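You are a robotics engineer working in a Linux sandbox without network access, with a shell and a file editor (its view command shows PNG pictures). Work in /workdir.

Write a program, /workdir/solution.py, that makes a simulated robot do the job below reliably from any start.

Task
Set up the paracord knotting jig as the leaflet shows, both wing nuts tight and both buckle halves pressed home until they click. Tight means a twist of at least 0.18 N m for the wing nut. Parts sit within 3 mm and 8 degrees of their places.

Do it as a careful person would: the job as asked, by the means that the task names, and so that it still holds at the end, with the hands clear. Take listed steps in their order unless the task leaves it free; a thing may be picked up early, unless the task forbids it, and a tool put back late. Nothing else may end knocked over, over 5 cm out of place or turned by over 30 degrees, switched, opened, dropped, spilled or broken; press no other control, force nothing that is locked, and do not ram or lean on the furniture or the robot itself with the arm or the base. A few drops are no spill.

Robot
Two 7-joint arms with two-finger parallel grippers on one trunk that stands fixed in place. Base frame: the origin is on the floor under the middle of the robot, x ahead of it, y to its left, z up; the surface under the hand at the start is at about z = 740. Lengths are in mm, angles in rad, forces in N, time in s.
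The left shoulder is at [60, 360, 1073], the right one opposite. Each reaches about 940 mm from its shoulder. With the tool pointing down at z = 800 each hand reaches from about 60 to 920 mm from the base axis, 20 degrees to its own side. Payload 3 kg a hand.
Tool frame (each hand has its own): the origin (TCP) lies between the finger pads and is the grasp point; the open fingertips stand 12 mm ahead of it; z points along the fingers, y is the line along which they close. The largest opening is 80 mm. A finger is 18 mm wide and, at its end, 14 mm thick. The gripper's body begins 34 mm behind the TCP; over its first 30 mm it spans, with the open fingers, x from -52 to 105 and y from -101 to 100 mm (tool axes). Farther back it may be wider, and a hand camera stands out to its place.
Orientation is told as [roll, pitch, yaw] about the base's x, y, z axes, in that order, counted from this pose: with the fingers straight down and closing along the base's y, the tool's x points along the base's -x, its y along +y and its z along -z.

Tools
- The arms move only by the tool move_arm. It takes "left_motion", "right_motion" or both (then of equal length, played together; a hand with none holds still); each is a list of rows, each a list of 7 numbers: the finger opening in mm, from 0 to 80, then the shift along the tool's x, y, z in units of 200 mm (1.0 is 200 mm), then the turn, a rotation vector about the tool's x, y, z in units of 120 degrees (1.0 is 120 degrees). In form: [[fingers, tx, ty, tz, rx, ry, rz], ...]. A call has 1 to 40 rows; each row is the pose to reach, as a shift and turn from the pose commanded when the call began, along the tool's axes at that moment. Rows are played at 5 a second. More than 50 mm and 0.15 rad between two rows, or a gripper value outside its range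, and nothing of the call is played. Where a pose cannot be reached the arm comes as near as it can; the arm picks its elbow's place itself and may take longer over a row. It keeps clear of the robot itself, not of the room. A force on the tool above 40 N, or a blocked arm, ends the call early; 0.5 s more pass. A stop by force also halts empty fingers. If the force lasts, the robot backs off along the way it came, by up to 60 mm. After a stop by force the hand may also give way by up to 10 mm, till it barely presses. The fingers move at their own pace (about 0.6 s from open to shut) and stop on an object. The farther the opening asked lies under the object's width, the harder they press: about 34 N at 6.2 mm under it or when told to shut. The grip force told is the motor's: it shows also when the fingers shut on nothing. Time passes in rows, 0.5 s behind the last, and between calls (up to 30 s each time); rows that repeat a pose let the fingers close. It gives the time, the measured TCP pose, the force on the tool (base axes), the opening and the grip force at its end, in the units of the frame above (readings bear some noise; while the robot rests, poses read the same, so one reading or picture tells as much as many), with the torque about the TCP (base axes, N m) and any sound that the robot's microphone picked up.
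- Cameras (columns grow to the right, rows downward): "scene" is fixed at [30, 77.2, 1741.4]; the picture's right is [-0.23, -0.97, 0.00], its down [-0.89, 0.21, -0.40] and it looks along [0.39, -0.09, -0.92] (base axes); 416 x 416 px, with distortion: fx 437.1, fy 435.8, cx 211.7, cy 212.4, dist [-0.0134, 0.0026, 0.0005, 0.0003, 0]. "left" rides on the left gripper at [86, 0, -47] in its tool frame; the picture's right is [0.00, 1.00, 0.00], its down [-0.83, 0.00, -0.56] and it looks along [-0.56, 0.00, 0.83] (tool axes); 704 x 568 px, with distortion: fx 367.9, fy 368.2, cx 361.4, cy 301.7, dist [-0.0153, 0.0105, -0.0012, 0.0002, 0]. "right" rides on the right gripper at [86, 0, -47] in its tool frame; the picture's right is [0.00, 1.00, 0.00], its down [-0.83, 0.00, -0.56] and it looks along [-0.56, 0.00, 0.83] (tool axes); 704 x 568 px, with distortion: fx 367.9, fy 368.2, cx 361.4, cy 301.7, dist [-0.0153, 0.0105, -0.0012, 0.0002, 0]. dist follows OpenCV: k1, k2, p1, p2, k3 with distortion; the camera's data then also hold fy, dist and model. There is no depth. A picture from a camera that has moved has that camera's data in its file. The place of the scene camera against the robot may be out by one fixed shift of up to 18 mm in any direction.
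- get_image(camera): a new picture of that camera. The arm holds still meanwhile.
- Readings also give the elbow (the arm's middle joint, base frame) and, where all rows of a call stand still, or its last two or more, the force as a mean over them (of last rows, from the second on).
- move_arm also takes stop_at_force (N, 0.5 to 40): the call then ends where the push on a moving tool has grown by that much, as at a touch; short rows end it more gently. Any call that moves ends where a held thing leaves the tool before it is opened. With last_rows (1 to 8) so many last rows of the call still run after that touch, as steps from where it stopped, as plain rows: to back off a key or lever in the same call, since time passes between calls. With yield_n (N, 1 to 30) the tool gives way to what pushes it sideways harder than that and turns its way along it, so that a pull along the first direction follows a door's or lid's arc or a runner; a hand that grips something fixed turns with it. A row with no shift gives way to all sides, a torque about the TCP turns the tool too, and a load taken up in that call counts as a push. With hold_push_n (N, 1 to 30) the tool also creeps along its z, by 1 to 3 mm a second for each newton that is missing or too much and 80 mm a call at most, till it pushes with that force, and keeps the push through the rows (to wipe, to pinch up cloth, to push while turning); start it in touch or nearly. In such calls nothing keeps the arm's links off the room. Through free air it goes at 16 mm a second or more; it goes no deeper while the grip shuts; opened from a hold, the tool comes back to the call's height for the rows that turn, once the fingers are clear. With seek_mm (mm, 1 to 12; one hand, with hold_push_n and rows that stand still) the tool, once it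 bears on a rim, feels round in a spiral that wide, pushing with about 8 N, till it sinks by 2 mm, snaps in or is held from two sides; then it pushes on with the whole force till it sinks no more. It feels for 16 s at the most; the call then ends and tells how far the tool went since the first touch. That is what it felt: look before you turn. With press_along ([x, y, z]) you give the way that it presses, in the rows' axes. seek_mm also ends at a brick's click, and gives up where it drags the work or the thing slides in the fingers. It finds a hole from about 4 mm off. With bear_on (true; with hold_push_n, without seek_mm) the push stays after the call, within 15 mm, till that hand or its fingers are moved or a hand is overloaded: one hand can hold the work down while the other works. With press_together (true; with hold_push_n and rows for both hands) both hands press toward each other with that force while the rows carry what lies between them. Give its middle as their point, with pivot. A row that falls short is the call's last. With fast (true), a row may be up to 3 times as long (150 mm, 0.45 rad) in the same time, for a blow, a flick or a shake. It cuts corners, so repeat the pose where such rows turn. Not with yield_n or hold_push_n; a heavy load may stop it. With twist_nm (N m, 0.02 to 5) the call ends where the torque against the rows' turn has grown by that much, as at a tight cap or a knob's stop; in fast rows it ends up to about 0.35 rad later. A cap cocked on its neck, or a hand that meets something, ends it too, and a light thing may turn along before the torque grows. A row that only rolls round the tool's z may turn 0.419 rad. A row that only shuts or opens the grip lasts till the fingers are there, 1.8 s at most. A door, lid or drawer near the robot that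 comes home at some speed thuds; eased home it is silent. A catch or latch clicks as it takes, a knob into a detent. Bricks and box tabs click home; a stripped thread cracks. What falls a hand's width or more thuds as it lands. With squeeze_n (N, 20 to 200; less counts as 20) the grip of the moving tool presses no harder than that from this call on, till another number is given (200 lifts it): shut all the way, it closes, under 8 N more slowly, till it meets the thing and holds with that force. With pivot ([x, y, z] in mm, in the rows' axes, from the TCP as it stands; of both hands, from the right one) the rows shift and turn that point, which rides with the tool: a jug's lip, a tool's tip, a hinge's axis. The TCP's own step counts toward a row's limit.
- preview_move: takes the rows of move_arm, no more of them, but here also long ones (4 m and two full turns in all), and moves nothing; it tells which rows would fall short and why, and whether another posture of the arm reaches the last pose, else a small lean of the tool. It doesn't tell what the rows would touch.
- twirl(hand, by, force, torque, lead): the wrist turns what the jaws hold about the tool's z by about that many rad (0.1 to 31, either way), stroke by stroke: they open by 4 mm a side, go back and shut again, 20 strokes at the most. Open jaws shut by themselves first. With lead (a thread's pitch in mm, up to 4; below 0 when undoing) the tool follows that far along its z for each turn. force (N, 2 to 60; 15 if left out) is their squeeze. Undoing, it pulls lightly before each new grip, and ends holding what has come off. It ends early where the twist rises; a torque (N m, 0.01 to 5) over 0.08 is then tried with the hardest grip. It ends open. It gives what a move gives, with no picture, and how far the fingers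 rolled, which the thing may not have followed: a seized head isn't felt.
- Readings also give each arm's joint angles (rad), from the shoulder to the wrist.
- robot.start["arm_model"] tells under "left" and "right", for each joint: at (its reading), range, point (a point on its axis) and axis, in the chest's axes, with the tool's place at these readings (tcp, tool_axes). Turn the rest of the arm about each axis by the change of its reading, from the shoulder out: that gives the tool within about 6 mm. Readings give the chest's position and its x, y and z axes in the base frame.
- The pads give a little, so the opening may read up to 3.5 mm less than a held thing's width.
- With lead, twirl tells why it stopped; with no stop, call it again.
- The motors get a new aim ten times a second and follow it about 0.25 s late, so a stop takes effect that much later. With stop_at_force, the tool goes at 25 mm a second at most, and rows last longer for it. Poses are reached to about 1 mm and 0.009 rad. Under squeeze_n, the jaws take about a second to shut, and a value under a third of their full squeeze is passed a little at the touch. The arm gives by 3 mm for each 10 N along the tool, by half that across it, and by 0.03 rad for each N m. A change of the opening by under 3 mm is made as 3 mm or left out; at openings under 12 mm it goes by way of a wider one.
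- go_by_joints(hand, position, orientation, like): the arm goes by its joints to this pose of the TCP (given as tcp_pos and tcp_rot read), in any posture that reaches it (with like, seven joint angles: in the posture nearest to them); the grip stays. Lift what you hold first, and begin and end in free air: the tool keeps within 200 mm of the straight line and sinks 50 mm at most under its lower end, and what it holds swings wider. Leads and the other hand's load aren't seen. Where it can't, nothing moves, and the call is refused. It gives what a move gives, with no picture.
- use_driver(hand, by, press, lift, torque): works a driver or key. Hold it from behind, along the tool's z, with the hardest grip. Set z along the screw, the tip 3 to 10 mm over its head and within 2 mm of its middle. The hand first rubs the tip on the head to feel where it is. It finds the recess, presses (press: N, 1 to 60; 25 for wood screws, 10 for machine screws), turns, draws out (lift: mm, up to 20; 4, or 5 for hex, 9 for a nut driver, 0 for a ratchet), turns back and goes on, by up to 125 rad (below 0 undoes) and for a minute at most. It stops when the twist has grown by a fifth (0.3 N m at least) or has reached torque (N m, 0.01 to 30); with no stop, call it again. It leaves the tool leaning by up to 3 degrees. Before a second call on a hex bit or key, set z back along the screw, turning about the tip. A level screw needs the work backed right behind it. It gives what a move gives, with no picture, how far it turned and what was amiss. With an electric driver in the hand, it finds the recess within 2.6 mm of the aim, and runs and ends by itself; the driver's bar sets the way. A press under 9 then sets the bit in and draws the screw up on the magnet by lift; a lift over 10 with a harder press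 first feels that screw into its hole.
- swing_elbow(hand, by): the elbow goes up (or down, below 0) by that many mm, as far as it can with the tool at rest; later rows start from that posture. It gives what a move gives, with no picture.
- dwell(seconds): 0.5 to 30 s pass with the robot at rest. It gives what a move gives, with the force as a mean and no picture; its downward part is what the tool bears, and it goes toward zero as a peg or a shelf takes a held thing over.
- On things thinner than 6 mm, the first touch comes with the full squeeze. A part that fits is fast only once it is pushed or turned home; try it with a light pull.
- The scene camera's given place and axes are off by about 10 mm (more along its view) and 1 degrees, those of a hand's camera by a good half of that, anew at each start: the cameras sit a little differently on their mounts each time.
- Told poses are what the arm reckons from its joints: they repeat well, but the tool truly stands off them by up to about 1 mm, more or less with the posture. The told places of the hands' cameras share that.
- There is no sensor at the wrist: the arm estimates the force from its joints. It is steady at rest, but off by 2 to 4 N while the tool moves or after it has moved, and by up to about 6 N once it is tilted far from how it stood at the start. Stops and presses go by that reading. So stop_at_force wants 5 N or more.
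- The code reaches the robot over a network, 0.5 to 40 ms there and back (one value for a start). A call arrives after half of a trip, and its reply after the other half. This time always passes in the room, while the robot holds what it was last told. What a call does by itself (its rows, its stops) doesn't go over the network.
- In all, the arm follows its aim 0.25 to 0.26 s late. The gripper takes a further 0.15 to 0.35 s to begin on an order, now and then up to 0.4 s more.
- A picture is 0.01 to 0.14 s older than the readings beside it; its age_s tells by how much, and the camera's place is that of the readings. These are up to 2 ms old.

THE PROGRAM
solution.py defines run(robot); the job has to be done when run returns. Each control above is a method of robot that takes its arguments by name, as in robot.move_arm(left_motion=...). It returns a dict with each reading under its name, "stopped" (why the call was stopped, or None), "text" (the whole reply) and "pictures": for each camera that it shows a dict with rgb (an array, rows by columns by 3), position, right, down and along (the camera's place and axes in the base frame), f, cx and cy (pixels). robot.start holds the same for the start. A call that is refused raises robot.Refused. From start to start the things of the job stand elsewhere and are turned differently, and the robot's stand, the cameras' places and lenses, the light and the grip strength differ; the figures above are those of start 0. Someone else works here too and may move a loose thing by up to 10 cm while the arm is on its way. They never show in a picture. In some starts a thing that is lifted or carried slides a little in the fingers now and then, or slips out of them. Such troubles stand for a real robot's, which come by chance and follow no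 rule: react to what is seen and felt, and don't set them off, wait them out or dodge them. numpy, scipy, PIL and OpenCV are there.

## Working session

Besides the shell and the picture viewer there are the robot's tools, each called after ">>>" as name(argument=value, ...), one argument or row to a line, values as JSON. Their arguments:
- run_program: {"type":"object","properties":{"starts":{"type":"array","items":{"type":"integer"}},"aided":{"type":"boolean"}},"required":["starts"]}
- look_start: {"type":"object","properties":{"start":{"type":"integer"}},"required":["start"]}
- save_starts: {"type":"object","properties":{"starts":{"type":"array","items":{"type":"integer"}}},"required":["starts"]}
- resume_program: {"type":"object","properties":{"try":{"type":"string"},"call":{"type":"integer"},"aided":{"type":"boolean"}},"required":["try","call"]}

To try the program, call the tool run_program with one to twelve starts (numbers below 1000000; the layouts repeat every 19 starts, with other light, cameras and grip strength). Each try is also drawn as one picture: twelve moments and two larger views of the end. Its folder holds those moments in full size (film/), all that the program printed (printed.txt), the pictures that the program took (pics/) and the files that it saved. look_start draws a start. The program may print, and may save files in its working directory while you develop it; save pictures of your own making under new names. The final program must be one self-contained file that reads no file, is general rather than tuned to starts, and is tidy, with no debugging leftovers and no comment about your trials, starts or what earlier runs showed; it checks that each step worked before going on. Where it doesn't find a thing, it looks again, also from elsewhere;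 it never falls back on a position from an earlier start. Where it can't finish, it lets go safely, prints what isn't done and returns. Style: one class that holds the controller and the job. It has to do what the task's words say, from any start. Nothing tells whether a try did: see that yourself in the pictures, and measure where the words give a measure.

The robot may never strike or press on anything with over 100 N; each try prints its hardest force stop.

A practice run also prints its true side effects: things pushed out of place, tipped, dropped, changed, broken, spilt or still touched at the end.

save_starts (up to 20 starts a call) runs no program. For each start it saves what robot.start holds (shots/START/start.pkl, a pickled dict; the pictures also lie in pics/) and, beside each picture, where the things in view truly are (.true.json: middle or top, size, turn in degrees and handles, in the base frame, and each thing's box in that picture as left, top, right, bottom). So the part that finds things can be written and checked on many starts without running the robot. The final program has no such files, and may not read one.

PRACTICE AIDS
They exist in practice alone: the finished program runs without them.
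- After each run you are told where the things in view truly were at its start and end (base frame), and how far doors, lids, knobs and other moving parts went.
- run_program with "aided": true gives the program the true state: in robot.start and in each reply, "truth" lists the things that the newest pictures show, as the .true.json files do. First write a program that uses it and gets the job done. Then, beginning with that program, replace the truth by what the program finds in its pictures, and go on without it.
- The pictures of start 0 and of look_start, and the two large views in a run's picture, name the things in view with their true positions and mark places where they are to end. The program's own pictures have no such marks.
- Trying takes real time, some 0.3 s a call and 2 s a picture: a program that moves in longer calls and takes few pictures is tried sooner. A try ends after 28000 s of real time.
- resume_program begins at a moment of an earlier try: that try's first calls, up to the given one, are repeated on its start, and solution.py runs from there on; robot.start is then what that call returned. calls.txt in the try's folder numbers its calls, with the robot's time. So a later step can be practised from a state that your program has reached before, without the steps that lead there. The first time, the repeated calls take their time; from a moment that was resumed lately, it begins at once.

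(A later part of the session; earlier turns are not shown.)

```bash
cd /workdir && cat src/a_geom.py src/b_shape.py src/c_view.py
```

```text
from functools import cache
from types import SimpleNamespace as Record

import cv2
import numpy as np
from scipy.spatial import ConvexHull
from scipy.spatial.transform import Rotation

# ---------------------------------------------------------------- poses (4 x 4, mm)

X, Y, Z = np.eye(3)
TOOL_DOWN = np.diag([-1.0, 1.0, -1.0])


def pose(position=(0, 0, 0), turn=(0, 0, 0)):
    """A pose from a position and a rotation vector or matrix."""
    turn = np.asarray(turn, float)
    result = np.eye(4)
    result[:3, :3] = turn if turn.ndim == 2 else Rotation.from_rotvec(turn).as_matrix()
    result[:3, 3] = position
    return result


def flat(x, y, z, yaw=0.0):
    return pose((x, y, z), Z * yaw)


def inverse(T):
    return pose(-T[:3, :3].T @ T[:3, 3], T[:3, :3].T)


def apply(T, points):
    return np.asarray(points, float) @ T[:3, :3].T + T[:3, 3]


def moved(T, shift):
    return pose(T[:3, 3] + shift, T[:3, :3])


def turn_of(T):
    return Rotation.from_matrix(T[:3, :3]).as_rotvec()


def yaw_of(T):
    return np.arctan2(T[1, 0], T[0, 0])


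def wrap(angle, period=2 * np.pi):
    return (angle + period / 2) % period - period / 2


def norm(v):
    return np.linalg.norm(v, axis=-1)


def unit(v):
    return v / np.maximum(norm(v), 1e-9)[..., None]


def tool_pose(position, yaw=0.0, lean=0.0):
    """The tool pointing down; a lean above 0 lowers its camera side."""
    return flat(*position, yaw) @ pose(turn=TOOL_DOWN) @ pose(turn=-Y * lean)


# ---------------------------------------------------------------- shapes: convex pieces and surface marks

def box(xs, ys, zs):
    return np.array([(x, y, z) for x in xs for y in ys for z in zs], float)


def circle(x, y, z, radius, count=24):
    a = np.arange(count) * 2 * np.pi / count
    return np.column_stack([x + radius * np.cos(a), y + radius * np.sin(a), np.full(count, z)])


def rectangle(x, y, z, length, width):
    return np.array([(x + i * length / 2, y + j * width / 2, z) for i, j in ((1, 1), (-1, 1), (-1, -1), (1, -1))])


def lathe(profile, x=0.0, y=0.0):
    """A convex body of revolution from (height, radius) pairs."""
    return np.vstack([circle(x, y, z, radius) for z, radius in profile])


def shape(pieces, marks=(), step=1.5):
    """Points along all edges, with the normals of the two faces that meet there.

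    Marks are closed outlines on level faces."""
    edges, planes = [], []
    for piece in pieces:
        hull = ConvexHull(piece)
        planes.append(np.unique(hull.equations.round(4), axis=0))
        normals = hull.equations[:, :3]
        for face, others in enumerate(hull.neighbors):
            for corner, other in enumerate(others):
                if other > face and normals[face] @ normals[other] < 0.9999:
                    edges.append((*piece[np.delete(hull.simplices[face], corner)], normals[face], normals[other], 0))
    for mark in marks:
        edges += [(a, b, Z, Z, 1) for a, b in zip(mark, np.roll(mark, 1, axis=0))]
    rows = []
    for a, b, first, second, is_mark in edges:
        length = norm(b - a)
        count = max(1, round(length / step))
        for t in (np.arange(count) + 0.5) / count:
            rows.append([*(a + t * (b - a)), *(b - a) / length, *first, *second, is_mark, length / count / step])
    rows = np.array(rows)
    sparse = rows[np.unique(np.floor(rows[:, :3] / 4), axis=0, return_index=True)[1], :3]
    return Record(sparse=np.vstack([sparse, *pieces]), points=rows[:, :3], along=rows[:, 3:6], first=rows[:, 6:9], second=rows[:, 9:12],
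                  mark=rows[:, 12] > 0, weight=rows[:, 13], crease=(rows[:, 6:9] * rows[:, 9:12]).sum(1) < 0.6,
                  planes=np.vstack(planes), starts=np.cumsum([0] + [len(p) for p in planes[:-1]]), pieces=pieces)


def only(body, chosen):
    """The same body with only the chosen edge points."""
    kept = {key: getattr(body, key)[chosen] for key in ("points", "along", "first", "second", "mark", "weight", "crease")}
    return Record(**{**vars(body), **kept})


def hidden(body, T, points, eye):
    """Which of the points the body at pose T hides from the eye."""
    back = inverse(T)
    near = apply(back, points) @ body.planes[:, :3].T + body.planes[:, 3] + 0.15
    far = body.planes[:, :3] @ apply(back, eye) + body.planes[:, 3] + 0.15
    with np.errstate(divide="ignore", invalid="ignore"):
        t = near / (near - far)
    enters = np.maximum.reduceat(np.where(near > 0, np.where(far > 0, 2.0, t), 0.0), body.starts, axis=1)
    leaves = np.minimum.reduceat(np.where((near <= 0) & (far > 0), t, 1.0), body.starts, axis=1)
    return (enters < leaves).any(1)


# ---------------------------------------------------------------- pictures and edge fitting

def told_pose(picture):
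    u, _, v = np.linalg.svd(np.column_stack([picture[key] for key in ("right", "down", "along")]))
    return pose(picture["position"], u @ v)


def make_view(picture, told, mount=np.eye(4)):
    """A picture freed of distortion, with its camera's pose; mount corrects the told pose."""
    rgb = np.asarray(picture["rgb"], np.float32)
    lens = np.array([[picture["f"], 0, picture["cx"]], [0, picture.get("fy", picture["f"]), picture["cy"]], [0, 0, 1]])
    maps = cv2.initUndistortRectifyMap(lens, np.array(picture.get("dist", [0.0] * 5)), None, lens, rgb.shape[1::-1], 5)
    image = cv2.remap(rgb, *maps, cv2.INTER_CUBIC, borderMode=cv2.BORDER_REPLICATE).clip(0, 255)
    return Record(image=image, told=told, camera=told @ mount, lens=lens, focal=lens.diagonal()[:2],
                  blockers=[], fields={})


def project(view, points):
    local = apply(inverse(view.camera), points)
    return local[..., :2] / np.maximum(local[..., 2:], 1.0) * view.focal + view.lens[:2, 2]


def sample(image, pixels):
    grid = np.asarray(pixels, np.float32).reshape(len(pixels), -1, 2)
    values = cv2.remap(image, grid, None, cv2.INTER_LINEAR, borderMode=cv2.BORDER_REPLICATE)
    return values.reshape(*np.shape(pixels)[:-1], -1)


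def in_sight(view, points, border=4):
    pixels = project(view, points)
    seen = (pixels > border).all(1) & (pixels < np.array(view.image.shape[1::-1]) - 1 - border).all(1)
    for body, T in view.blockers:
        if seen.any():
            seen[seen] = ~hidden(body, T, points[seen], view.camera[:3, 3])
    return seen


def outline(view, body, T):
    """The body's edge points that show in the view, or None; share is the part not cut off or covered."""
    eye = view.camera[:3, 3]
    sight = unit(apply(inverse(T), eye) - body.points)
    first, second = (body.first * sight).sum(1), (body.second * sight).sum(1)
    rim = (first > 0) != (second > 0)
    facing = np.minimum(first, second) > 0.12
    index = np.flatnonzero(rim | facing & (body.crease | body.mark))
    index = index[~hidden(body, T, apply(T, body.points[index]), eye)]
    points = apply(T, body.points[index])
    tangent = project(view, points + 0.5 * body.along[index] @ T[:3, :3].T) - project(view, points)
    length = 2 * norm(tangent) * norm(points - eye) / view.focal[0]
    weight = body.weight[index] * np.minimum(length, 1) * np.where(rim | body.mark, 1.0, 0.4)[index]
    seen = in_sight(view, points)
    if seen.sum() < 8:
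        return None
    tangent = unit(tangent[seen])
    return Record(points=points[seen], pixels=project(view, points[seen]), tangent=tangent, weight=weight[seen],
                  normal=tangent[:, ::-1] * [1, -1], share=weight[seen].sum() / weight.sum())


def stress_colour(values):
    """Changes of colour count more than changes of brightness, which shadows make too."""
    return 1.5 * values - values.mean(-1, keepdims=True)


def find_edges(view, line, reach):
    """For each outline point the offset (px) of the best edge along its normal, and that edge's strength."""
    steps = np.arange(-reach - 1.5, reach + 1.6, 0.5)
    spots = (line.pixels[:, None, None] + steps[:, None, None] * line.normal[:, None, None]
             + np.array([-1.0, 0.0, 1.0])[:, None] * line.tangent[:, None, None])
    profile = sample(view.image, spots).mean(2)
    slope = profile[:, 3:] + profile[:, 2:-1] - profile[:, 1:-2] - profile[:, :-3]
    strength = norm(stress_colour(slope / (profile.mean(1, keepdims=True) + 12))) / 2
    left, middle, right = strength[:, :-2], strength[:, 1:-1], strength[:, 2:]
    at = (steps[2:-3] + steps[3:-2]) / 2
    peaks = np.where((middle >= left) & (middle > right), middle, 0.0)
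    best = np.argmax(peaks / (peaks + 0.25) * np.exp(-0.5 * (at / reach) ** 2), axis=1)
    a, b, c, peak = (v[np.arange(len(best)), best] for v in (left, middle, right, peaks))
    return at[best] + np.clip(0.25 * (a - c) / np.minimum(a - 2 * b + c, -1e-6), -0.25, 0.25), peak


def pixel_rates(view, line, T):
    """How far each outline point moves along its normal (px) per mm and rad of the frame T."""
    local = apply(inverse(view.camera), line.points)
    scaled = line.normal * view.focal / local[:, 2:]
    push = np.column_stack([scaled, -(scaled * local[:, :2]).sum(1) / local[:, 2]]) @ view.camera[:3, :3].T
    return np.hstack([push @ T[:3, :3], np.cross(line.points - T[:3, 3], push) @ T[:3, :3]])


def edge_trust(offset, strength, reach):
    return strength ** 2 / (strength ** 2 + 0.12 ** 2) / (1 + (offset / (0.3 * reach)) ** 2)


def support(view, body, T):
    """The part of the outline that lies on edges of the picture, and the part that is in sight."""
    line = outline(view, body, T)
    if line is None:
        return 0.0, 0.0
    offset, strength = find_edges(view, line, 2)
    hits = strength ** 2 / (strength ** 2 + 0.1 ** 2) * np.exp(-0.5 * (offset / 0.8) ** 2)
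    return np.average(hits, weights=line.weight), line.share


def refine(views, body, T, frame, slack, reaches=(4, 3, 2, 1.5, 1.5)):
    """Fit the pose to the edges. It may shift and turn in the given frame by about slack (3 mm, 3 rad)."""
    slack, state = np.asarray(slack, float), np.zeros(6)
    held = inverse(frame) @ T
    for reach in reaches:
        now = frame @ pose(state[:3], state[3:])
        found = [(v, line) for v in views if (line := outline(v, body, now @ held))]
        if not found:
            break
        rates = np.vstack([pixel_rates(v, line, now) for v, line in found]) * slack
        offset, strength = np.hstack([find_edges(v, line, reach) for v, line in found])
        weight = np.hstack([line.weight for _, line in found])
        step, drift = np.zeros(6), state / np.maximum(slack, 1e-9)
        for width in (2.0, 1.3, 1.0):
            trust = weight * edge_trust(offset - rates @ step, strength, reach * width)
            step = np.linalg.solve(rates.T * trust @ rates + np.eye(6), rates.T @ (trust * offset) - drift)
        state += step * slack
    return frame @ pose(state[:3], state[3:]) @ held


def firmness(view, body, T):
    """How firmly the edges in the view hold the pose: the inverse of its covariance, in its own axes."""
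    line = outline(view, body, T)
    if line is None:
        return np.zeros((6, 6))
    rates = pixel_rates(view, line, T)
    return rates.T * (line.weight * edge_trust(*find_edges(view, line, 1.5), 1.5)) @ rates


def edge_field(view, blur):
    """Per pixel the three entries of the colour gradient's tensor."""
    if blur not in view.fields:
        smooth = stress_colour(np.log(cv2.GaussianBlur(view.image, (0, 0), blur) + 12))
        gx, gy = (cv2.Sobel(smooth, cv2.CV_32F, *d) * (0.25 * blur) for d in ((1, 0), (0, 1)))
        view.fields[blur] = np.dstack([(gx * gx).sum(2), (gx * gy).sum(2), (gy * gy).sum(2)])
    return view.fields[blur]


def sweep(view, body, poses, span, axes=(X, Y), blur=1.2):
    """Slide each pose by up to span along two axes; gives (score, pose) of its best place, best first."""
    results = []
    for T in poses:
        line = outline(view, body, T)
        if line is None:
            continue
        keep = slice(None, None, 1 + len(line.points) // 160)
        points, pixels, (nx, ny) = line.points[keep], line.pixels[keep], line.normal[keep].T[:, :, None]
        step = 1.3 * blur * norm(T[:3, 3] - view.camera[:3, 3]) / view.focal[0]
        ticks = np.arange(-int(span / step), int(span / step) + 1) * step
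        shifts = np.array([(a, b) for a in ticks for b in ticks])
        rates = np.stack([project(view, points + axis) - pixels for axis in axes], 1)
        xx, xy, yy = np.moveaxis(sample(edge_field(view, blur), pixels[:, None] + shifts @ rates), -1, 0)
        across = np.maximum(xx * nx * nx + 2 * xy * nx * ny + yy * ny * ny, 0)
        edge = np.maximum(np.sqrt(across) - np.sqrt(np.maximum(xx + yy - across, 0)), 0)
        scores = np.average(edge / (edge + 0.2), axis=0, weights=line.weight[keep])
        results.append((scores.max(), moved(T, shifts[scores.argmax()] @ np.array(axes))))
    return sorted(results, key=lambda r: -r[0])
```

```bash
cd /workdir && cat src/d_parts.py src/e_hand.py src/f_colour.py
```

```text
# ---------------------------------------------------------------- the jig (origins on the parts' undersides, z up)

def both(half):
    return -half, half


TABLE = 740.0
STUDS = {"red": -175.0, "blue": 73.0}
STUD_Y, STUD_HEIGHT = -22.0, 44.0
PEG_HOLES, FID_HOLE, HOLE_Y = (-160.0, -105.0, -50.0, 5.0), 60.0, 38.0
POCKET_X, BOARD_HEIGHT = 150.0, 20.0
BOARD_HALF, RACK_HALF = np.array([200.0, 55.0]), np.array([105.0, 48.0])
ROD_PLACES = [(i * 14.5, j * 14.5) for i in (1, -1) for j in (1, -1)]

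BOARD = shape(
    [box(both(200), both(55), (-BOARD_HEIGHT, 0))]
    + [lathe([(0, 2.9), (43, 2.9)], x, STUD_Y) for x in STUDS.values()]
    + [lathe([(0, 2.9), (11, 2.9)], x, STUD_Y) for x in (STUDS["red"] + 30, STUDS["blue"] - 30)],
    [circle(x, HOLE_Y, 0, 4.2) for x in PEG_HOLES]
    + [circle(FID_HOLE, HOLE_Y, 0, 3.4), rectangle(-60, 14.1, 0, 260.2, 12.2), rectangle(POCKET_X, 0, 0, 57.2, 57.2)],
    step=2.5)

BENCH = shape([box(both(2000), both(2000), (-40, 0))], step=4000)
RACK = shape([box(both(105), both(48), (-BOARD_HEIGHT, 0))], step=2.5)
RACK_HOLES = {"rod": [(x, y) for x in (-75.5, -25, 25, 75.5) for y in both(24)], "fid": [(75, 20), (-75, -20)]}
LEAFLET = shape([apply(pose(turn=Y * 0.56), box((0, 3), both(212), (0, 300)))], step=4)


def prongs(x, zs):
    return [box((x - 3, x + 3), (y - 2, y + 2), zs) for y in (-8.8, 0, 8.8)]


def strap_loop(z):
    sides = [box(both(4.3), (sign * 11.7, sign * 14.9), (z, z + 6)) for sign in (1, -1)]
    return sides + [box(both(3.7), both(14.9), (z + 6, z + 10.5))]


def square_plate(half, height, hole, *more):
    return shape([box(both(half), both(half), (0, height))], [circle(*p, height, hole) for p in ROD_PLACES] + [*more])


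END_BLOCK, MATE_X = box(both(44), both(20), (0, 26)), 34.0
END_HOLES = [circle(x, 0, 26, 3.6) for x in (-28, 2)]
WING = [(6.5, 2.4), (14.9, 6.7), (17.8, 19.0), (12.5, 20.2), (6.5, 9.0)]
BODIES = {
    "red block": shape([END_BLOCK, box((28.7, 39.3), both(15), (26, 46))],
                       END_HOLES + [rectangle(MATE_X, 0, 46, 6.4, 23.5)]),
    "blue block": shape([END_BLOCK, box((28.4, 39.6), both(15), (26, 29.5)), *prongs(MATE_X, (29.5, 47))], END_HOLES),
    "collar": shape([lathe([(0, 10.05), (1, 11.05), (8.7, 11.05), (9.7, 10.05)])], [circle(0, 0, 9, 3.5)], 1.0),
    "wing nut": shape([lathe([(0, 7), (11.5, 7)])]
                      + [np.array([(x, sign * r, z) for r, z in WING for x in both(1.3)]) for sign in (1, -1)], step=1.0),
    "orange buckle": shape([box(both(5.2), both(14.9), (17, 27)), *prongs(0, (0, 17)), *strap_loop(27)], step=1.0),
    "purple buckle": shape([box(both(5.2), both(14.9), (0, 22.3)), *strap_loop(22.3)], step=1.0),
    "rod block": square_plate(28, 36, 5.45, circle(0, 0, 36, 6.05)),
    "ball": shape([lathe([(14.25 * (1 - np.cos(a)), 14.25 * np.sin(a) + 0.01) for a in np.linspace(0, np.pi, 13)])]),
    "rod": shape([lathe([(0, 3.2), (1.8, 5), (82.7, 5)]), lathe([(82.7, 3), (94, 3), (95.4, 1.85)])]),
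    "spacer": square_plate(25, 10, 3.75),
    "peg": shape([lathe([(0, 2.25), (1.6, 3.85), (15.2, 3.85)]), lathe([(15.2, 6.85), (17.8, 6.85), (22.3, 4.8)]),
                  lathe([(22.3, 4.8), (27.3, 4.8)]),
                  lathe([(27.3, 4.8), (30.5, 6.85), (38.6, 6.85), (40.7, 4.9)])], step=1.0),
    "fid": shape([lathe([(0, 1.5), (1.4, 2.9), (66, 2.9), (79.7, 0.85)])]),
}


def rest(body, turn, period, level=0.0, seat=0.0):
    """A way to lie: the part's pose over its middle on the ground, its extent and the turn that repeats it.

    Level is the height at which its colour shows best from above, seat how deep it stands in a rack's hole."""
    corners = apply(pose(turn=turn), np.vstack(body.pieces))
    low, high = corners.min(0), corners.max(0)
    core = np.vstack([0.55 * piece[::1 + len(piece) // 9] + 0.45 * piece.mean(0) for piece in body.pieces])
    return Record(pose=pose([*-(low + high)[:2] / 2, -low[2] - seat], turn), size=high - low, period=period, seat=seat,
                  upright=not np.any(turn), level=(level or 0.7 * (high - low)[2]) - seat,
                  body=only(body, body.points[:, 2] >= seat - 0.1), core=core[core[:, 2] >= seat])


def make_kind(name, count, tone, level, period, lies=False, seat=0.0):
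    body = BODIES[name]
    rests = [rest(body, Z * 0, period, level, seat)] * (seat > 0) + [rest(body, Z * 0, period, level)]
    rests += [rest(body, Y * np.pi / 2, 2 * np.pi)] * lies
    return Record(name=name, count=count, tone=tone, body=body, period=period, rests=rests,
                  standing=rests[-1 - lies], lying=rests[-1])


KINDS = {kind.name: kind for kind in [
    make_kind("red block", 1, "red", 22, 2 * np.pi),
    make_kind("blue block", 1, "blue", 22, 2 * np.pi),
    make_kind("collar", 2, "white", 8, 0),
    make_kind("wing nut", 2, "steel", 14, np.pi, True),
    make_kind("orange buckle", 1, "red", 32, np.pi, True, 15),
    make_kind("purple buckle", 1, "purple", 27, np.pi, True, 15),
    make_kind("rod block", 1, "dark wood", 30, np.pi / 2),
    make_kind("ball", 1, "yellow", 17, 0),
    make_kind("rod", 4, "steel", 89, 0, True, 15),
    make_kind("spacer", 1, "black", 8, np.pi / 2),
    make_kind("peg", 4, "yellow", 37, 0, True, 15),
    make_kind("fid", 1, "green", 60, 0, True, 15),
]}
SEARCH_ORDER = ["red block", "blue block", "rod block", "spacer", "ball", "collar", "orange buckle", "purple buckle",
                "peg", "fid", "rod", "wing nut"]  # the plainest first


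# ---------------------------------------------------------------- the hand and its camera

def fingers(opening):
    """The finger ends as their own camera sees them, in the tool frame."""
    side = [(-7.7, -6.15), (9.0, -6.15), (9.0, 8.2), (7.0, 10.8), (-5.7, 10.8), (-7.7, 8.2)]
    pieces = []
    for sign in (1, -1):
        y = lambda *offsets: [sign * (opening / 2 + offset) for offset in offsets]
        pieces += [np.array([(x, at, z) for x, z in side for at in ys]) for ys in (y(-0.45, 9.1), y(9.1, 14.0))]
        pieces.append(np.vstack([box((-7.7, 9), y(7.9, 15.3), [-6.16]), box(both(10.5), y(15.2, 23.1), [-20.3])]))
    return shape(pieces, step=1.0)


@cache
def finger_cover(opening):
    """What the fingers hide from a camera, with a little margin."""
    ys = [sign * (opening / 2 + np.array([-0.7, 15.0, 18.0, 36.0])) for sign in (1, -1)]
    return shape([np.vstack([box(both(9.8), y[:2], (-6.5, 11.5)), box(both(12), y[2:], [-36])]) for y in ys], step=50)


def twist_map(T, frame):
    """Turns a small motion, told in the frame's axes, into the same motion in T's axes."""
    D = inverse(T) @ frame
    R = D[:3, :3]
    return np.block([[R, np.cross(D[:3, 3], R.T).T], [np.zeros((3, 3)), R]])


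def seat_camera(view):
    """The camera's rough seat on its mount, from where it sees the open fingers."""
    pads, bare = fingers(view.opening), Record(**{**vars(view), "blockers": [], "camera": view.told})
    right, down, _ = view.told[:3, :3].T
    sight = unit(view.tool[:3, 3] - view.told[:3, 3])
    tries = [moved(view.tool, sight * depth) for depth in np.arange(-24, 24.1, 1.2)]
    seats = [refine([bare], pads, T, T, [3] * 3 + [0.01] * 3, (5, 4, 3, 2, 1.5))
             for _, T in sweep(bare, pads, tries, 18, (right, down), 2.0)[:8]]
    seat = max(seats, key=lambda T: support(bare, pads, T)[0])
    mount = inverse(view.told) @ view.tool @ inverse(seat) @ view.told
    view.camera = view.told @ mount
    return mount


def calibrate(views, board):
    """The camera's true seat on its mount and the board's pose, from views of the board and the open fingers."""
    pads, mount = fingers(views[0].opening), seat_camera(views[0])
    bare = [Record(**{**vars(view), "blockers": []}) for view in views]
    state, start = np.r_[mount[:3, 3], turn_of(mount), np.zeros(4)], board
    spread = np.array([9, 9, 9, 0.015, 0.015, 0.015, 9, 9, 2, 0.1])
    wobble = np.diag(np.array([0.3] * 3 + [0.001] * 3) ** 2)
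    for round_, reaches in enumerate([(7, 5, 4, 3, 2), (4, 3, 2, 1.5), (2, 1.5, 1.5)]):
        normal = np.diag(spread ** -2.0)
        pull = -normal @ state
        for view, clear in zip(views, bare):
            view.camera = clear.camera = view.told @ mount
            guess = board if round_ else sweep(view, BOARD, [board], 14, blur=2.0)[0][1]
            for seen, body, T, begin in ((view, BOARD, board, guess), (clear, pads, view.tool, view.tool)):
                fit = refine([seen], body, begin, T, [3] * 3 + [0.02] * 3, reaches)
                trust = firmness(seen, body, fit) / 4
                trust = np.linalg.solve(np.eye(6) + trust @ wobble * (1.0 if body is BOARD else 0.5), trust)
                gap = np.r_[(inverse(T) @ fit)[:3, 3], turn_of(inverse(T) @ fit)]
                rates = np.hstack([-twist_map(T, view.camera), np.eye(6)[:, [0, 1, 2, 5]] * (body is BOARD)])
                normal += rates.T @ trust @ rates
                pull += rates.T @ trust @ gap
        state = state + np.linalg.solve(normal, pull)
        mount, board = pose(state[:3], state[3:6]), start @ flat(*state[6:])
    for view in views:
        view.camera = view.told @ mount
    return mount, board


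# ---------------------------------------------------------------- colours, as logarithms against the green mat

TONES = {  # ranges of brightness, red over green and blue over green
    "mat": [(-9, 9), (-0.25, 0.28), (-0.25, 0.2)],
    "red": [(-9, 9), (1.15, 9), (-9, 0.45)],
    "blue": [(-9, 9), (-9, 0.5), (0.45, 9)],
    "purple": [(-9, 9), (0.55, 9), (0.5, 9)],
    "yellow": [(-9, 9), (0.15, 1.2), (-9, -0.52)],
    "green": [(-9, 9), (-9, 0.15), (-9, -0.35)],
    "white": [(0.7, 9), (0.36, 0.76), (0.05, 0.42)],
    "steel": [(-0.3, 9), (0.36, 0.76), (0.05, 0.42)],
    "black": [(-9, 0.25), (0.33, 0.76), (0.08, 0.45)],
    "light wood": [(0.4, 9), (0.6, 1.05), (-0.5, -0.08)],
    "dark wood": [(-9, 0.62), (0.7, 1.2), (-0.45, 0.12)],
}
DULL_TONES = ("white", "steel", "black", "dark wood")  # the room around the mat has these too


def mat_colour(image):
    """The mat's mean colour, or None where too little of it shows."""
    red, green, blue = np.moveaxis(image[::3, ::3], -1, 0)
    mat = (green > 1.3 * red) & (green > 1.1 * blue) & (green < 1.9 * blue) & (green > 25)
    return np.median(image[::3, ::3][mat], axis=0) if mat.mean() > 0.04 else None


def tone_mask(view, tone):
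    if "log" not in view.fields:
        log = np.log((cv2.GaussianBlur(view.image, (0, 0), 0.8) + 2) / (view.mat + 2))
        view.fields["log"] = np.dstack([log.mean(2), log[..., 0] - log[..., 1], log[..., 2] - log[..., 1]])
    if tone not in view.fields:
        low, high = np.array(TONES[tone]).T
        view.fields[tone] = ((view.fields["log"] > low) & (view.fields["log"] < high)).all(2).astype(np.float32)
    return view.fields[tone]
```

```bash
cd /workdir && cat src/g_find.py src/h_space.py src/i_steps.py
```

```text
# ---------------------------------------------------------------- finding things

def clear_mask(view):
    """Where nothing that is known blocks the view."""
    mask = np.ones(view.image.shape[:2], np.float32)
    for body, T in view.blockers:
        for piece in body.pieces:
            pixels = project(view, apply(T, piece)).clip(-3000, 3000).astype(np.int32)
            cv2.fillConvexPoly(mask, cv2.convexHull(pixels), 0.0)
    mask[[0, -1]] = mask[:, [0, -1]] = 0
    return mask


def make_grid(low, high, step):
    xs, ys = (np.arange(a, b, step) for a, b in zip(low, high))
    return Record(places=np.dstack(np.meshgrid(xs, ys)), step=step, size=(len(xs), len(ys)))


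def tone_map(views, tone, grid, z):
    """For each grid place at level z: the share of the views that show the tone there, and if any shows it."""
    votes, seen = np.zeros((2, *grid.size[::-1]), np.float32)
    for view in views:
        if view.fields.get("blockers") != len(view.blockers):
            view.fields.update(blockers=len(view.blockers), clear=clear_mask(view))
        back = inverse(view.camera)
        warp = view.lens @ np.column_stack([back[:3, :2] * grid.step, apply(back, [*grid.places[0, 0], z])])
        depth = apply(back, np.dstack([grid.places, np.full(votes.shape, z)]))[..., 2] if warp[2, :2].any() else 1
        shown, clear = (cv2.warpPerspective(mask, warp, grid.size, flags=cv2.INTER_LINEAR | cv2.WARP_INVERSE_MAP)
                        for mask in (tone_mask(view, tone), view.fields["clear"]))
        votes += shown * clear * (depth > 0)
        seen += clear * (depth > 0)
    return votes / np.maximum(seen, 0.5), seen > 0.5


def inside(T, half, places):
    """Which places lie over the rectangle with this pose and half size."""
    return (abs((places[..., :2] - T[:2, 3]) @ T[:2, :2]) < half).all(-1)


def patch_scores(share, grid, size, band, yaw):
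    """Weighs a turned rectangle against the two fullest of the four bands along its sides."""
    reach = int((norm(np.array(size)) / 2 + 1.5 * band) / grid.step) + 1
    places = np.dstack(np.meshgrid(*[np.arange(-reach, reach + 1) * grid.step] * 2))
    x, y = np.array(size) / 2
    zones = [((0, 0), (x, y))] + [((sign * (x + band), 0), (band / 2, y)) for sign in (1, -1)] \
        + [((0, sign * (y + band)), (x, band / 2)) for sign in (1, -1)]
    kernels = [inside(flat(0, 0, 0, yaw) @ flat(*middle, 0), half, places).astype(np.float32) for middle, half in zones]
    inner, *sides = (cv2.filter2D(share, -1, kernel / kernel.sum(), borderType=0) for kernel in kernels)
    return inner - np.sort(sides, axis=0)[2:].mean(0)


def find_patches(share, grid, size, band, yaws, count, allowed=1.0):
    """The best places (score, x, y, yaw) for a rectangle of one tone, each at least its width from the others."""
    scores = np.array([patch_scores(share, grid, size, band, yaw) for yaw in yaws])
    best, found = scores.max(0) * allowed, []
    for _ in range(count):
        at = np.unravel_index(best.argmax(), best.shape)
        found.append((best[at], *grid.places[at], yaws[scores[:, at[0], at[1]].argmax()]))
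        best[inside(flat(*found[-1][1:3], 0, found[-1][3]), np.maximum(size, 13) * 0.9, grid.places)] = 0
    return found


def find_mat(views, grid, z):
    """The pose and half size of the mat on the bench."""
    mat = cv2.morphologyEx((tone_map(views, "mat", grid, z)[0] > 0.6).astype(np.uint8), cv2.MORPH_OPEN, np.ones((3, 3)))
    _, labels, stats, _ = cv2.connectedComponentsWithStats(mat)
    large = 1 + np.flatnonzero(stats[1:, cv2.CC_STAT_AREA] > 0.1 * stats[1:, cv2.CC_STAT_AREA].max())
    middle, size, angle = cv2.minAreaRect(grid.places[np.isin(labels, large)].astype(np.float32))
    return flat(*middle, z, np.radians(angle)), np.array(size) / 2


def backing(views, body, T):
    """How well the edges of all views bear out the pose."""
    hits, shares = np.array([support(view, body, T) for view in views]).T
    return (hits * shares).sum() / max(shares.sum(), 0.8)


def find_slabs(views, body, tone, grid, z, size):
    """The board or the racks: (backing, pose) of the likeliest places, best first."""
    share, seen = tone_map(views, tone, grid, z)
    share = np.where(seen, (share + 1 - tone_map(views, "mat", grid, z)[0]) / 2, 0.4).astype(np.float32)
    results = []
    for _, x, y, yaw in find_patches(share, grid, size, 14, np.arange(45) * np.pi / 45, 4):
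        view = max(views, key=lambda v: support(v, body, flat(x, y, z, yaw))[1])
        fits = []
        for turn in (0, np.pi):
            tries = sweep(view, body, [flat(x, y, z, yaw + turn + d) for d in np.arange(-3, 4) * 0.02], 14, blur=1.5)
            fits += [refine(views, body, T, T, [4, 4, 0, 0, 0, 0.03]) for _, T in tries[:1]]
        results += sorted([(backing(views, body, T), T) for T in fits], key=lambda r: -r[0])[:1]
    return sorted(results, key=lambda r: -r[0])


def find_leaflet(views, grid, z):
    """The leaflet's pose, from the part of the mat that its stand covers."""
    covered = (tone_map(views, "mat", grid, z)[0] < 0.1).astype(np.float32)
    guesses = [flat(x, y, z, yaw) @ pose((-50, 0, 0))
               for _, x, y, yaw in find_patches(covered, grid, (100, 424), 12, np.arange(-10, 11) * 0.02, 3)]
    fits = [refine(views, LEAFLET, T, T, [5, 8, 0, 0, 0, 0.02], (8, 6, 4, 3, 2)) for T in guesses]
    return max(fits, key=lambda T: backing(views, LEAFLET, T))


def likeness(views, kind, way, T):
    """How much the views show a part of this kind at this pose: by its edges and by its colour."""
    points, shown, seen = apply(T, way.core), 0.0, 0
    for view in views:
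        visible = points[in_sight(view, points)]
        if len(visible):
            shown += sample(tone_mask(view, kind.tone), project(view, visible)).sum()
            seen += len(visible)
    return backing(views, way.body, T) * min(1.0, 0.3 + 2 * shown / max(seen, 1))


def lay(views, kind, way, x, y, z, yaws, span):
    """The best fit of a part that lies this way near the place."""
    poses = [flat(x, y, z, yaw) @ way.pose for yaw in yaws]
    shown = lambda view: in_sight(view, apply(poses[0], way.core)).mean()
    views = [view for view in views if shown(view) > 0.3]
    best = Record(kind=kind, score=0.0, pose=poses[0], way=way)
    for view in sorted(views, key=lambda v: norm(v.camera[:3, 3] - (x, y, z)) / shown(v) ** 2)[:2]:
        for _, T in sweep(view, way.body, poses, span)[:2]:
            middle = pose(apply(T, way.core).mean(0))
            T = refine(views, way.body, T, middle, [3, 3, 0, 0, 0, 0.1 * (way.period > 0)], (3, 2, 1.5, 1.5))
            score = likeness(views, kind, way, T)
            if score > best.score:
                best.score, best.pose = score, T
    return best


def find_candidates(views, kind, way, grid, scene, region, count, thorough):
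    """Fits of parts that lie this way in the region: on the table, on or in a rack, or on the board."""
    on_racks = np.any([inside(T, RACK_HALF, grid.places) for T in scene.racks], axis=0)
    on_board = inside(scene.board, BOARD_HALF, grid.places)
    top, spots = scene.board[2, 3], []
    counted = inside(scene.mat, scene.mat_half + 6, grid.places) | (kind.tone not in DULL_TONES)
    levels = [(top - BOARD_HEIGHT, ~on_racks & ~on_board), (top, on_racks | on_board & thorough)]
    for z, allowed in [(top, on_racks)] if way.seat else levels:
        share = tone_map(views, kind.tone, grid, z + way.level)[0] * counted
        yaws = np.arange(0, min(way.period, np.pi), np.pi / 12) if way.period else [0.0]
        if (share * allowed * region).any():
            patches = find_patches(share, grid, way.size[:2] * 0.95, 8, yaws, count, allowed & region)
            spots += [(*patch, z) for patch in patches if patch[0] > 0.08]
    spots = [spot[1:] for spot in sorted(spots, reverse=True)[:count] if spot[0] > 0.3 * max(spots)[0] or thorough]
    holes = [apply(T, (*hole, 0)) for T in scene.racks for hole in RACK_HOLES.get(kind.name, []) if way.seat]
    spots += [(x, y, 0, z) for x, y, z in holes if region[norm(grid.places - (x, y)) < 3].any()]
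    turns = np.arange(0, way.period, min(0.17, 7 / norm(way.size[:2]))) if way.period else np.zeros(1)
    return [lay(views, kind, way, x, y, z, yaw + turns, 6 + 0.14 * max(way.size[:2])) for x, y, yaw, z in spots]


def covers(body, T, places, margin):
    """Which places lie under the body, or within the margin of it."""
    sides = ConvexHull(apply(T, np.vstack(body.pieces))[:, :2]).equations
    return (places[..., :2] @ sides[:, :2].T + sides[:, 2]).max(-1) < margin


def find_parts(views, kind, count, grid, scene, region, others, thorough=False):
    """Up to count parts of one kind in the region that stand clear of the others."""
    for other in others:
        region = region & ~covers(other.kind.body, other.pose, grid.places, 3)
    candidates, chosen = [], []
    for way in kind.rests:
        candidates += find_candidates(views, kind, way, grid, scene, region, count + 2 + 4 * thorough, thorough)
        chosen = []
        for part in sorted(candidates, key=lambda c: -c.score):
            core = apply(part.pose, part.way.core)
            taken = any(covers(other.kind.body, other.pose, core, 1).mean() > 0.3 for other in [*others, *chosen])
            if part.score > 0.36 and not taken:
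                chosen.append(part)
        if kind.name == "rod" and len(chosen) >= count:
            break
    return chosen[:count]


# ---------------------------------------------------------------- room to move

SHOULDER = np.array([60.0, 360.0, 1073.0])
ROLL_RANGE, ARM_FOLDED, ARM_STRAIGHT = 2.56, 210.0, 704.0


@cache
def hand_shape(opening):
    """The hand in the tool frame. The finger ends are cut short, since they have to come near the ground."""
    pieces = [np.vstack([box(both(22), both(102), [-34]), box(both(33), both(103), (-50, -105))]),
              box((-53, -30), both(22), (-46, -100)),
              np.vstack([box([30], both(25), (-44, -100)), box([106], both(25), (-57, -100))]),
              lathe([(-100, 55), (-300, 60)])[::2]]
    for sign in (1, -1):
        y = lambda outer: (sign * opening / 2, sign * (opening / 2 + outer))
        pieces += [box(both(9), y(14), (-6, 8)), np.vstack([box(both(9), y(15), [-6]), box(both(12), y(34), [-34])])]
    return shape(pieces, step=7)


def distance(body, T, points):
    """How far the nearest of the points lies outside the body."""
    over = apply(inverse(T), points) @ body.planes[:, :3].T + body.planes[:, 3]
    return np.maximum.reduceat(over, body.starts, axis=1).min(initial=999.0)


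def gaps(body, T, obstacles):
    """The body's gap to each obstacle (body, pose) that is near."""
    mine, result = apply(T, body.sparse), [99.0]
    for other, U in obstacles:
        theirs = apply(U, other.sparse)
        near_them = ((mine > theirs.min(0) - 25) & (mine < theirs.max(0) + 25)).all(1)
        near_me = ((theirs > mine.min(0) - 25) & (theirs < mine.max(0) + 25)).all(1)
        if near_them.any() or near_me.any():
            result.append(min(distance(other, U, mine[near_them]), distance(body, T, theirs[near_me])))
    return np.array(result)


def nearby(obstacles, T):
    """The obstacles that a hand at this place might touch."""
    return [(body, U) for body, U in obstacles if distance(body, U, T[:3, 3] + Z * [[0], [80]]) < 170]


def attitude(side, T):
    """The tool's swing off the vertical (two angles), its yaw, and its roll off the middle of the last joint."""
    axis = np.cross(-Z, T[:3, 2])
    swing = unit(axis) * np.arctan2(norm(axis), -T[2, 2])
    middle = np.arctan2(T[1, 3] - side * SHOULDER[1], T[0, 3] - SHOULDER[0]) - side * np.pi / 4
    roll = wrap(yaw_of(pose(turn=-swing) @ T @ pose(turn=TOOL_DOWN)) - middle)
    return np.array([swing[0], swing[1], middle + roll]), roll


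def between(side, start, end, shift, turn):
    """Poses from start to end at most this far apart, turning the way that the last joint can go."""
    first, last = attitude(side, start)[0], attitude(side, end)[0]
    way = end[:3, 3] - start[:3, 3]
    count = int(np.ceil(max(norm(way) / shift, norm(last - first) / turn, 1)))
    poses = []
    for t in np.arange(1, count + 1) / count:
        angles = first + t * (last - first)
        poses.append(pose(start[:3, 3] + t * way, [*angles[:2], 0]) @ tool_pose((0, 0, 0), angles[2]))
    return poses


def stretch(side, T):
    """The distance from the shoulder to the wrist."""
    flange = T[:3, 3] - 207 * T[:3, 2] - SHOULDER * (1, side, 1)
    return norm(flange - 88 * unit(flange - (flange @ T[:3, 2]) * T[:3, 2]))


def off_shoulder(side, T):
    """The pose, moved outward where the arm would have to fold too far."""
    while stretch(side, T) < ARM_FOLDED + 25:
        T = moved(T, 10 * unit((T[:3, 3] - SHOULDER * (1, side, 1)) * (1, 1, 0)))
    return T


def strain(side, T):
    """How awkward the pose is for the arm on this side; infinite where it is out of reach."""
    length, roll, across = stretch(side, T), abs(attitude(side, T)[1]), max(0, -side * T[1, 3])
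    if not ARM_FOLDED < length < ARM_STRAIGHT or roll > ROLL_RANGE or across > 340:
        return np.inf
    return 1.5 * np.exp((length - ARM_STRAIGHT) / 25) + 1.5 * np.exp((ARM_FOLDED - length) / 12) \
        + 0.5 * (roll / ROLL_RANGE) ** 4 + 0.1 * abs(wrap(yaw_of(T) - np.pi)) + across / 500 + (across / 300) ** 4


def turns(period):
    """The turns about its axis after which a part looks the same."""
    return np.array([flat(0, 0, 0, yaw) for yaw in np.arange(0, 2 * np.pi - 0.01, period or np.pi / 12)])


# ---------------------------------------------------------------- the leaflet's steps, and how each part is held

def make_step(name, base, place, entry):
    """The part goes to this place on its base, and first meets it entry mm higher."""
    return Record(kind=KINDS[name], base=base, place=place, entry=entry)


ROD_FOOT = 16.0
STEPS = [
    make_step("red block", "board", flat(STUDS["red"] + 28, STUD_Y, 0), STUD_HEIGHT),
    make_step("blue block", "board", flat(STUDS["blue"] - 28, STUD_Y, 0, np.pi), STUD_HEIGHT),
    *[make_step("collar", "board", flat(x, STUD_Y, 26), STUD_HEIGHT - 26) for x in STUDS.values()],
    *[make_step("wing nut", "board", flat(x, STUD_Y, 35), STUD_HEIGHT - 35) for x in STUDS.values()],
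    make_step("orange buckle", "red block", flat(MATE_X, 0, 28), 18),
    make_step("purple buckle", "blue block", flat(MATE_X, 0, 30), 18),
    make_step("rod block", "board", flat(POCKET_X, 0, -14), 14),
    make_step("ball", "rod block", flat(0, 0, 34.7), 2),
    *[make_step("rod", "rod block", flat(x, y, ROD_FOOT), 36 - ROD_FOOT) for x, y in ROD_PLACES],
    make_step("spacer", "rod block", flat(0, 0, ROD_FOOT + 82.7), 12),
    *[make_step("peg", "board", flat(x, HOLE_Y, -14.6), 14) for x in PEG_HOLES[::-1]],
    make_step("fid", "board", flat(FID_HOLE, HOLE_Y, -15), 15),
]

UPRIGHT_GRIPS = {  # width, then the TCP's places (along the pads, height): those for fitting, and more for carrying
    "red block": (40, [(-24, 22)], [(x, z) for x in (-35, -12, 5, 20, 34) for z in (22, 30)]),
    "collar": (22, [(0, 13)], []),
    "wing nut": (14, [(0, 16)], []),
    "orange buckle": (10.5, [(0, 32.5)], []),
    "purple buckle": (10.5, [(0, 24)], []),
    "rod block": (56, [(0, 29), (0, 38)], [(18, 34), (-18, 34)]),
    "ball": (28.5, [(0, 17.5), (0, 22)], []),
    "rod": (10, [(0, 76), (0, 84)], []),
    "spacer": (50, [(0, 13)], [(16, 13), (-16, 13)]),
    "peg": (13.7, [(0, 27), (0, 36)], []),
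    "fid": (5.8, [(0, 56), (0, 64)], []),
}
UPRIGHT_GRIPS["blue block"] = UPRIGHT_GRIPS["red block"]
CROSSWISE_GRIPS = {  # on lying parts: width, and the TCP's place along the part; the first is the one to stand it up from
    "wing nut": [(35.6, 21), (35.6, 14), (35.6, 24)],
    "orange buckle": [(30, 17), (30, 25), (30, 34)],
    "purple buckle": [(30, 9), (30, 2), (30, 17), (30, 29)],
    "rod": [(10, 42), (10, 20), (10, 66)],
    "peg": [(7.7, 4), (13.7, 24), (13.7, 36)],
    "fid": [(5.8, 24), (5.8, 40), (5.8, 56)],
}
LENGTHWISE_GRIPS = {  # width, and the TCP's places across the part
    "wing nut": (12.6, [0]), "orange buckle": (37.5, [0, 8, -8]), "purple buckle": (32.8, [0, 10, -10]), "peg": (40.7, [0]),
}
LEANS = (0.0, 0.18, -0.18, 0.35, -0.35, 0.52, -0.52, -0.7)
FINGER_ROOMS, WING_ROOM, HOVER = (10.0, 20.0, 5.0), 32.0, 70.0


def lowest_grip(lean):
    """The TCP's height when the finger ends are just clear of the ground."""
    return 1.2 + 12.4 * np.cos(lean) + 9 * abs(np.sin(lean))


def upright_grip(kind, place, lean, flip, least=0.0):
    """The tool's pose on a standing part: on an end block across its width, on the others across their thickness."""
    yaw = 0.0 if kind.period > np.pi else np.pi / 2
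    tool = flat(0, 0, max(place[1], least + lowest_grip(lean)), yaw) @ tool_pose((place[0], 0, 0), np.pi * flip, lean)
    return Record(pose=tool, width=UPRIGHT_GRIPS[kind.name][0], place=place, lean=lean, flip=flip)


def lying_grip(kind, width, along, lean, quarter=0, aside=0.0):
    """The tool's pose on a lying part, with the camera toward the part's foot or so many quarter turns from it."""
    tool = tool_pose((along - kind.lying.size[0] / 2, aside, lowest_grip(lean)), quarter * np.pi / 2, lean)
    return Record(pose=inverse(kind.lying.pose) @ tool, width=width, lean=lean)


def fitting_grips(kind, places, least=0.0):
    flips = range(1 + (kind.period > np.pi))
    return [upright_grip(kind, place, lean, flip, least) for lean in LEANS for place in places for flip in flips]


def carrying_grips(kind, way):
    """All grips on a part that rests this way."""
    if way.upright:
        return fitting_grips(kind, UPRIGHT_GRIPS[kind.name][1] + UPRIGHT_GRIPS[kind.name][2], way.seat)
    length, asides = LENGTHWISE_GRIPS.get(kind.name, (0, []))
    return [lying_grip(kind, *grip, lean, q) for grip in CROSSWISE_GRIPS[kind.name] for lean in LEANS for q in (0, 2)] \
        + [lying_grip(kind, length, length / 2, lean, q, aside) for aside in asides for lean in LEANS for q in (1, 3)]


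def giving_grips(kind):
    """The grips on a lying part that leave its head to the other hand."""
    leans = (0.3, 0.42, 0.2) if "buckle" in kind.name else (0.0, 0.18)
    return [lying_grip(kind, *CROSSWISE_GRIPS[kind.name][0], lean) for lean in leans]


def tipping_grips(kind):
    """The grips on a lying nut, each with the tilt that is left when the hand has leant over as far as it can."""
    return [(lying_grip(kind, *CROSSWISE_GRIPS[kind.name][0], lean, 2 * (lean > 0)),
             np.pi / 2 - abs(lean) - (0.88 if lean > 0 else 0.62)) for lean in (0.35, 0.47, 0.58, -0.62, -0.78)]
```

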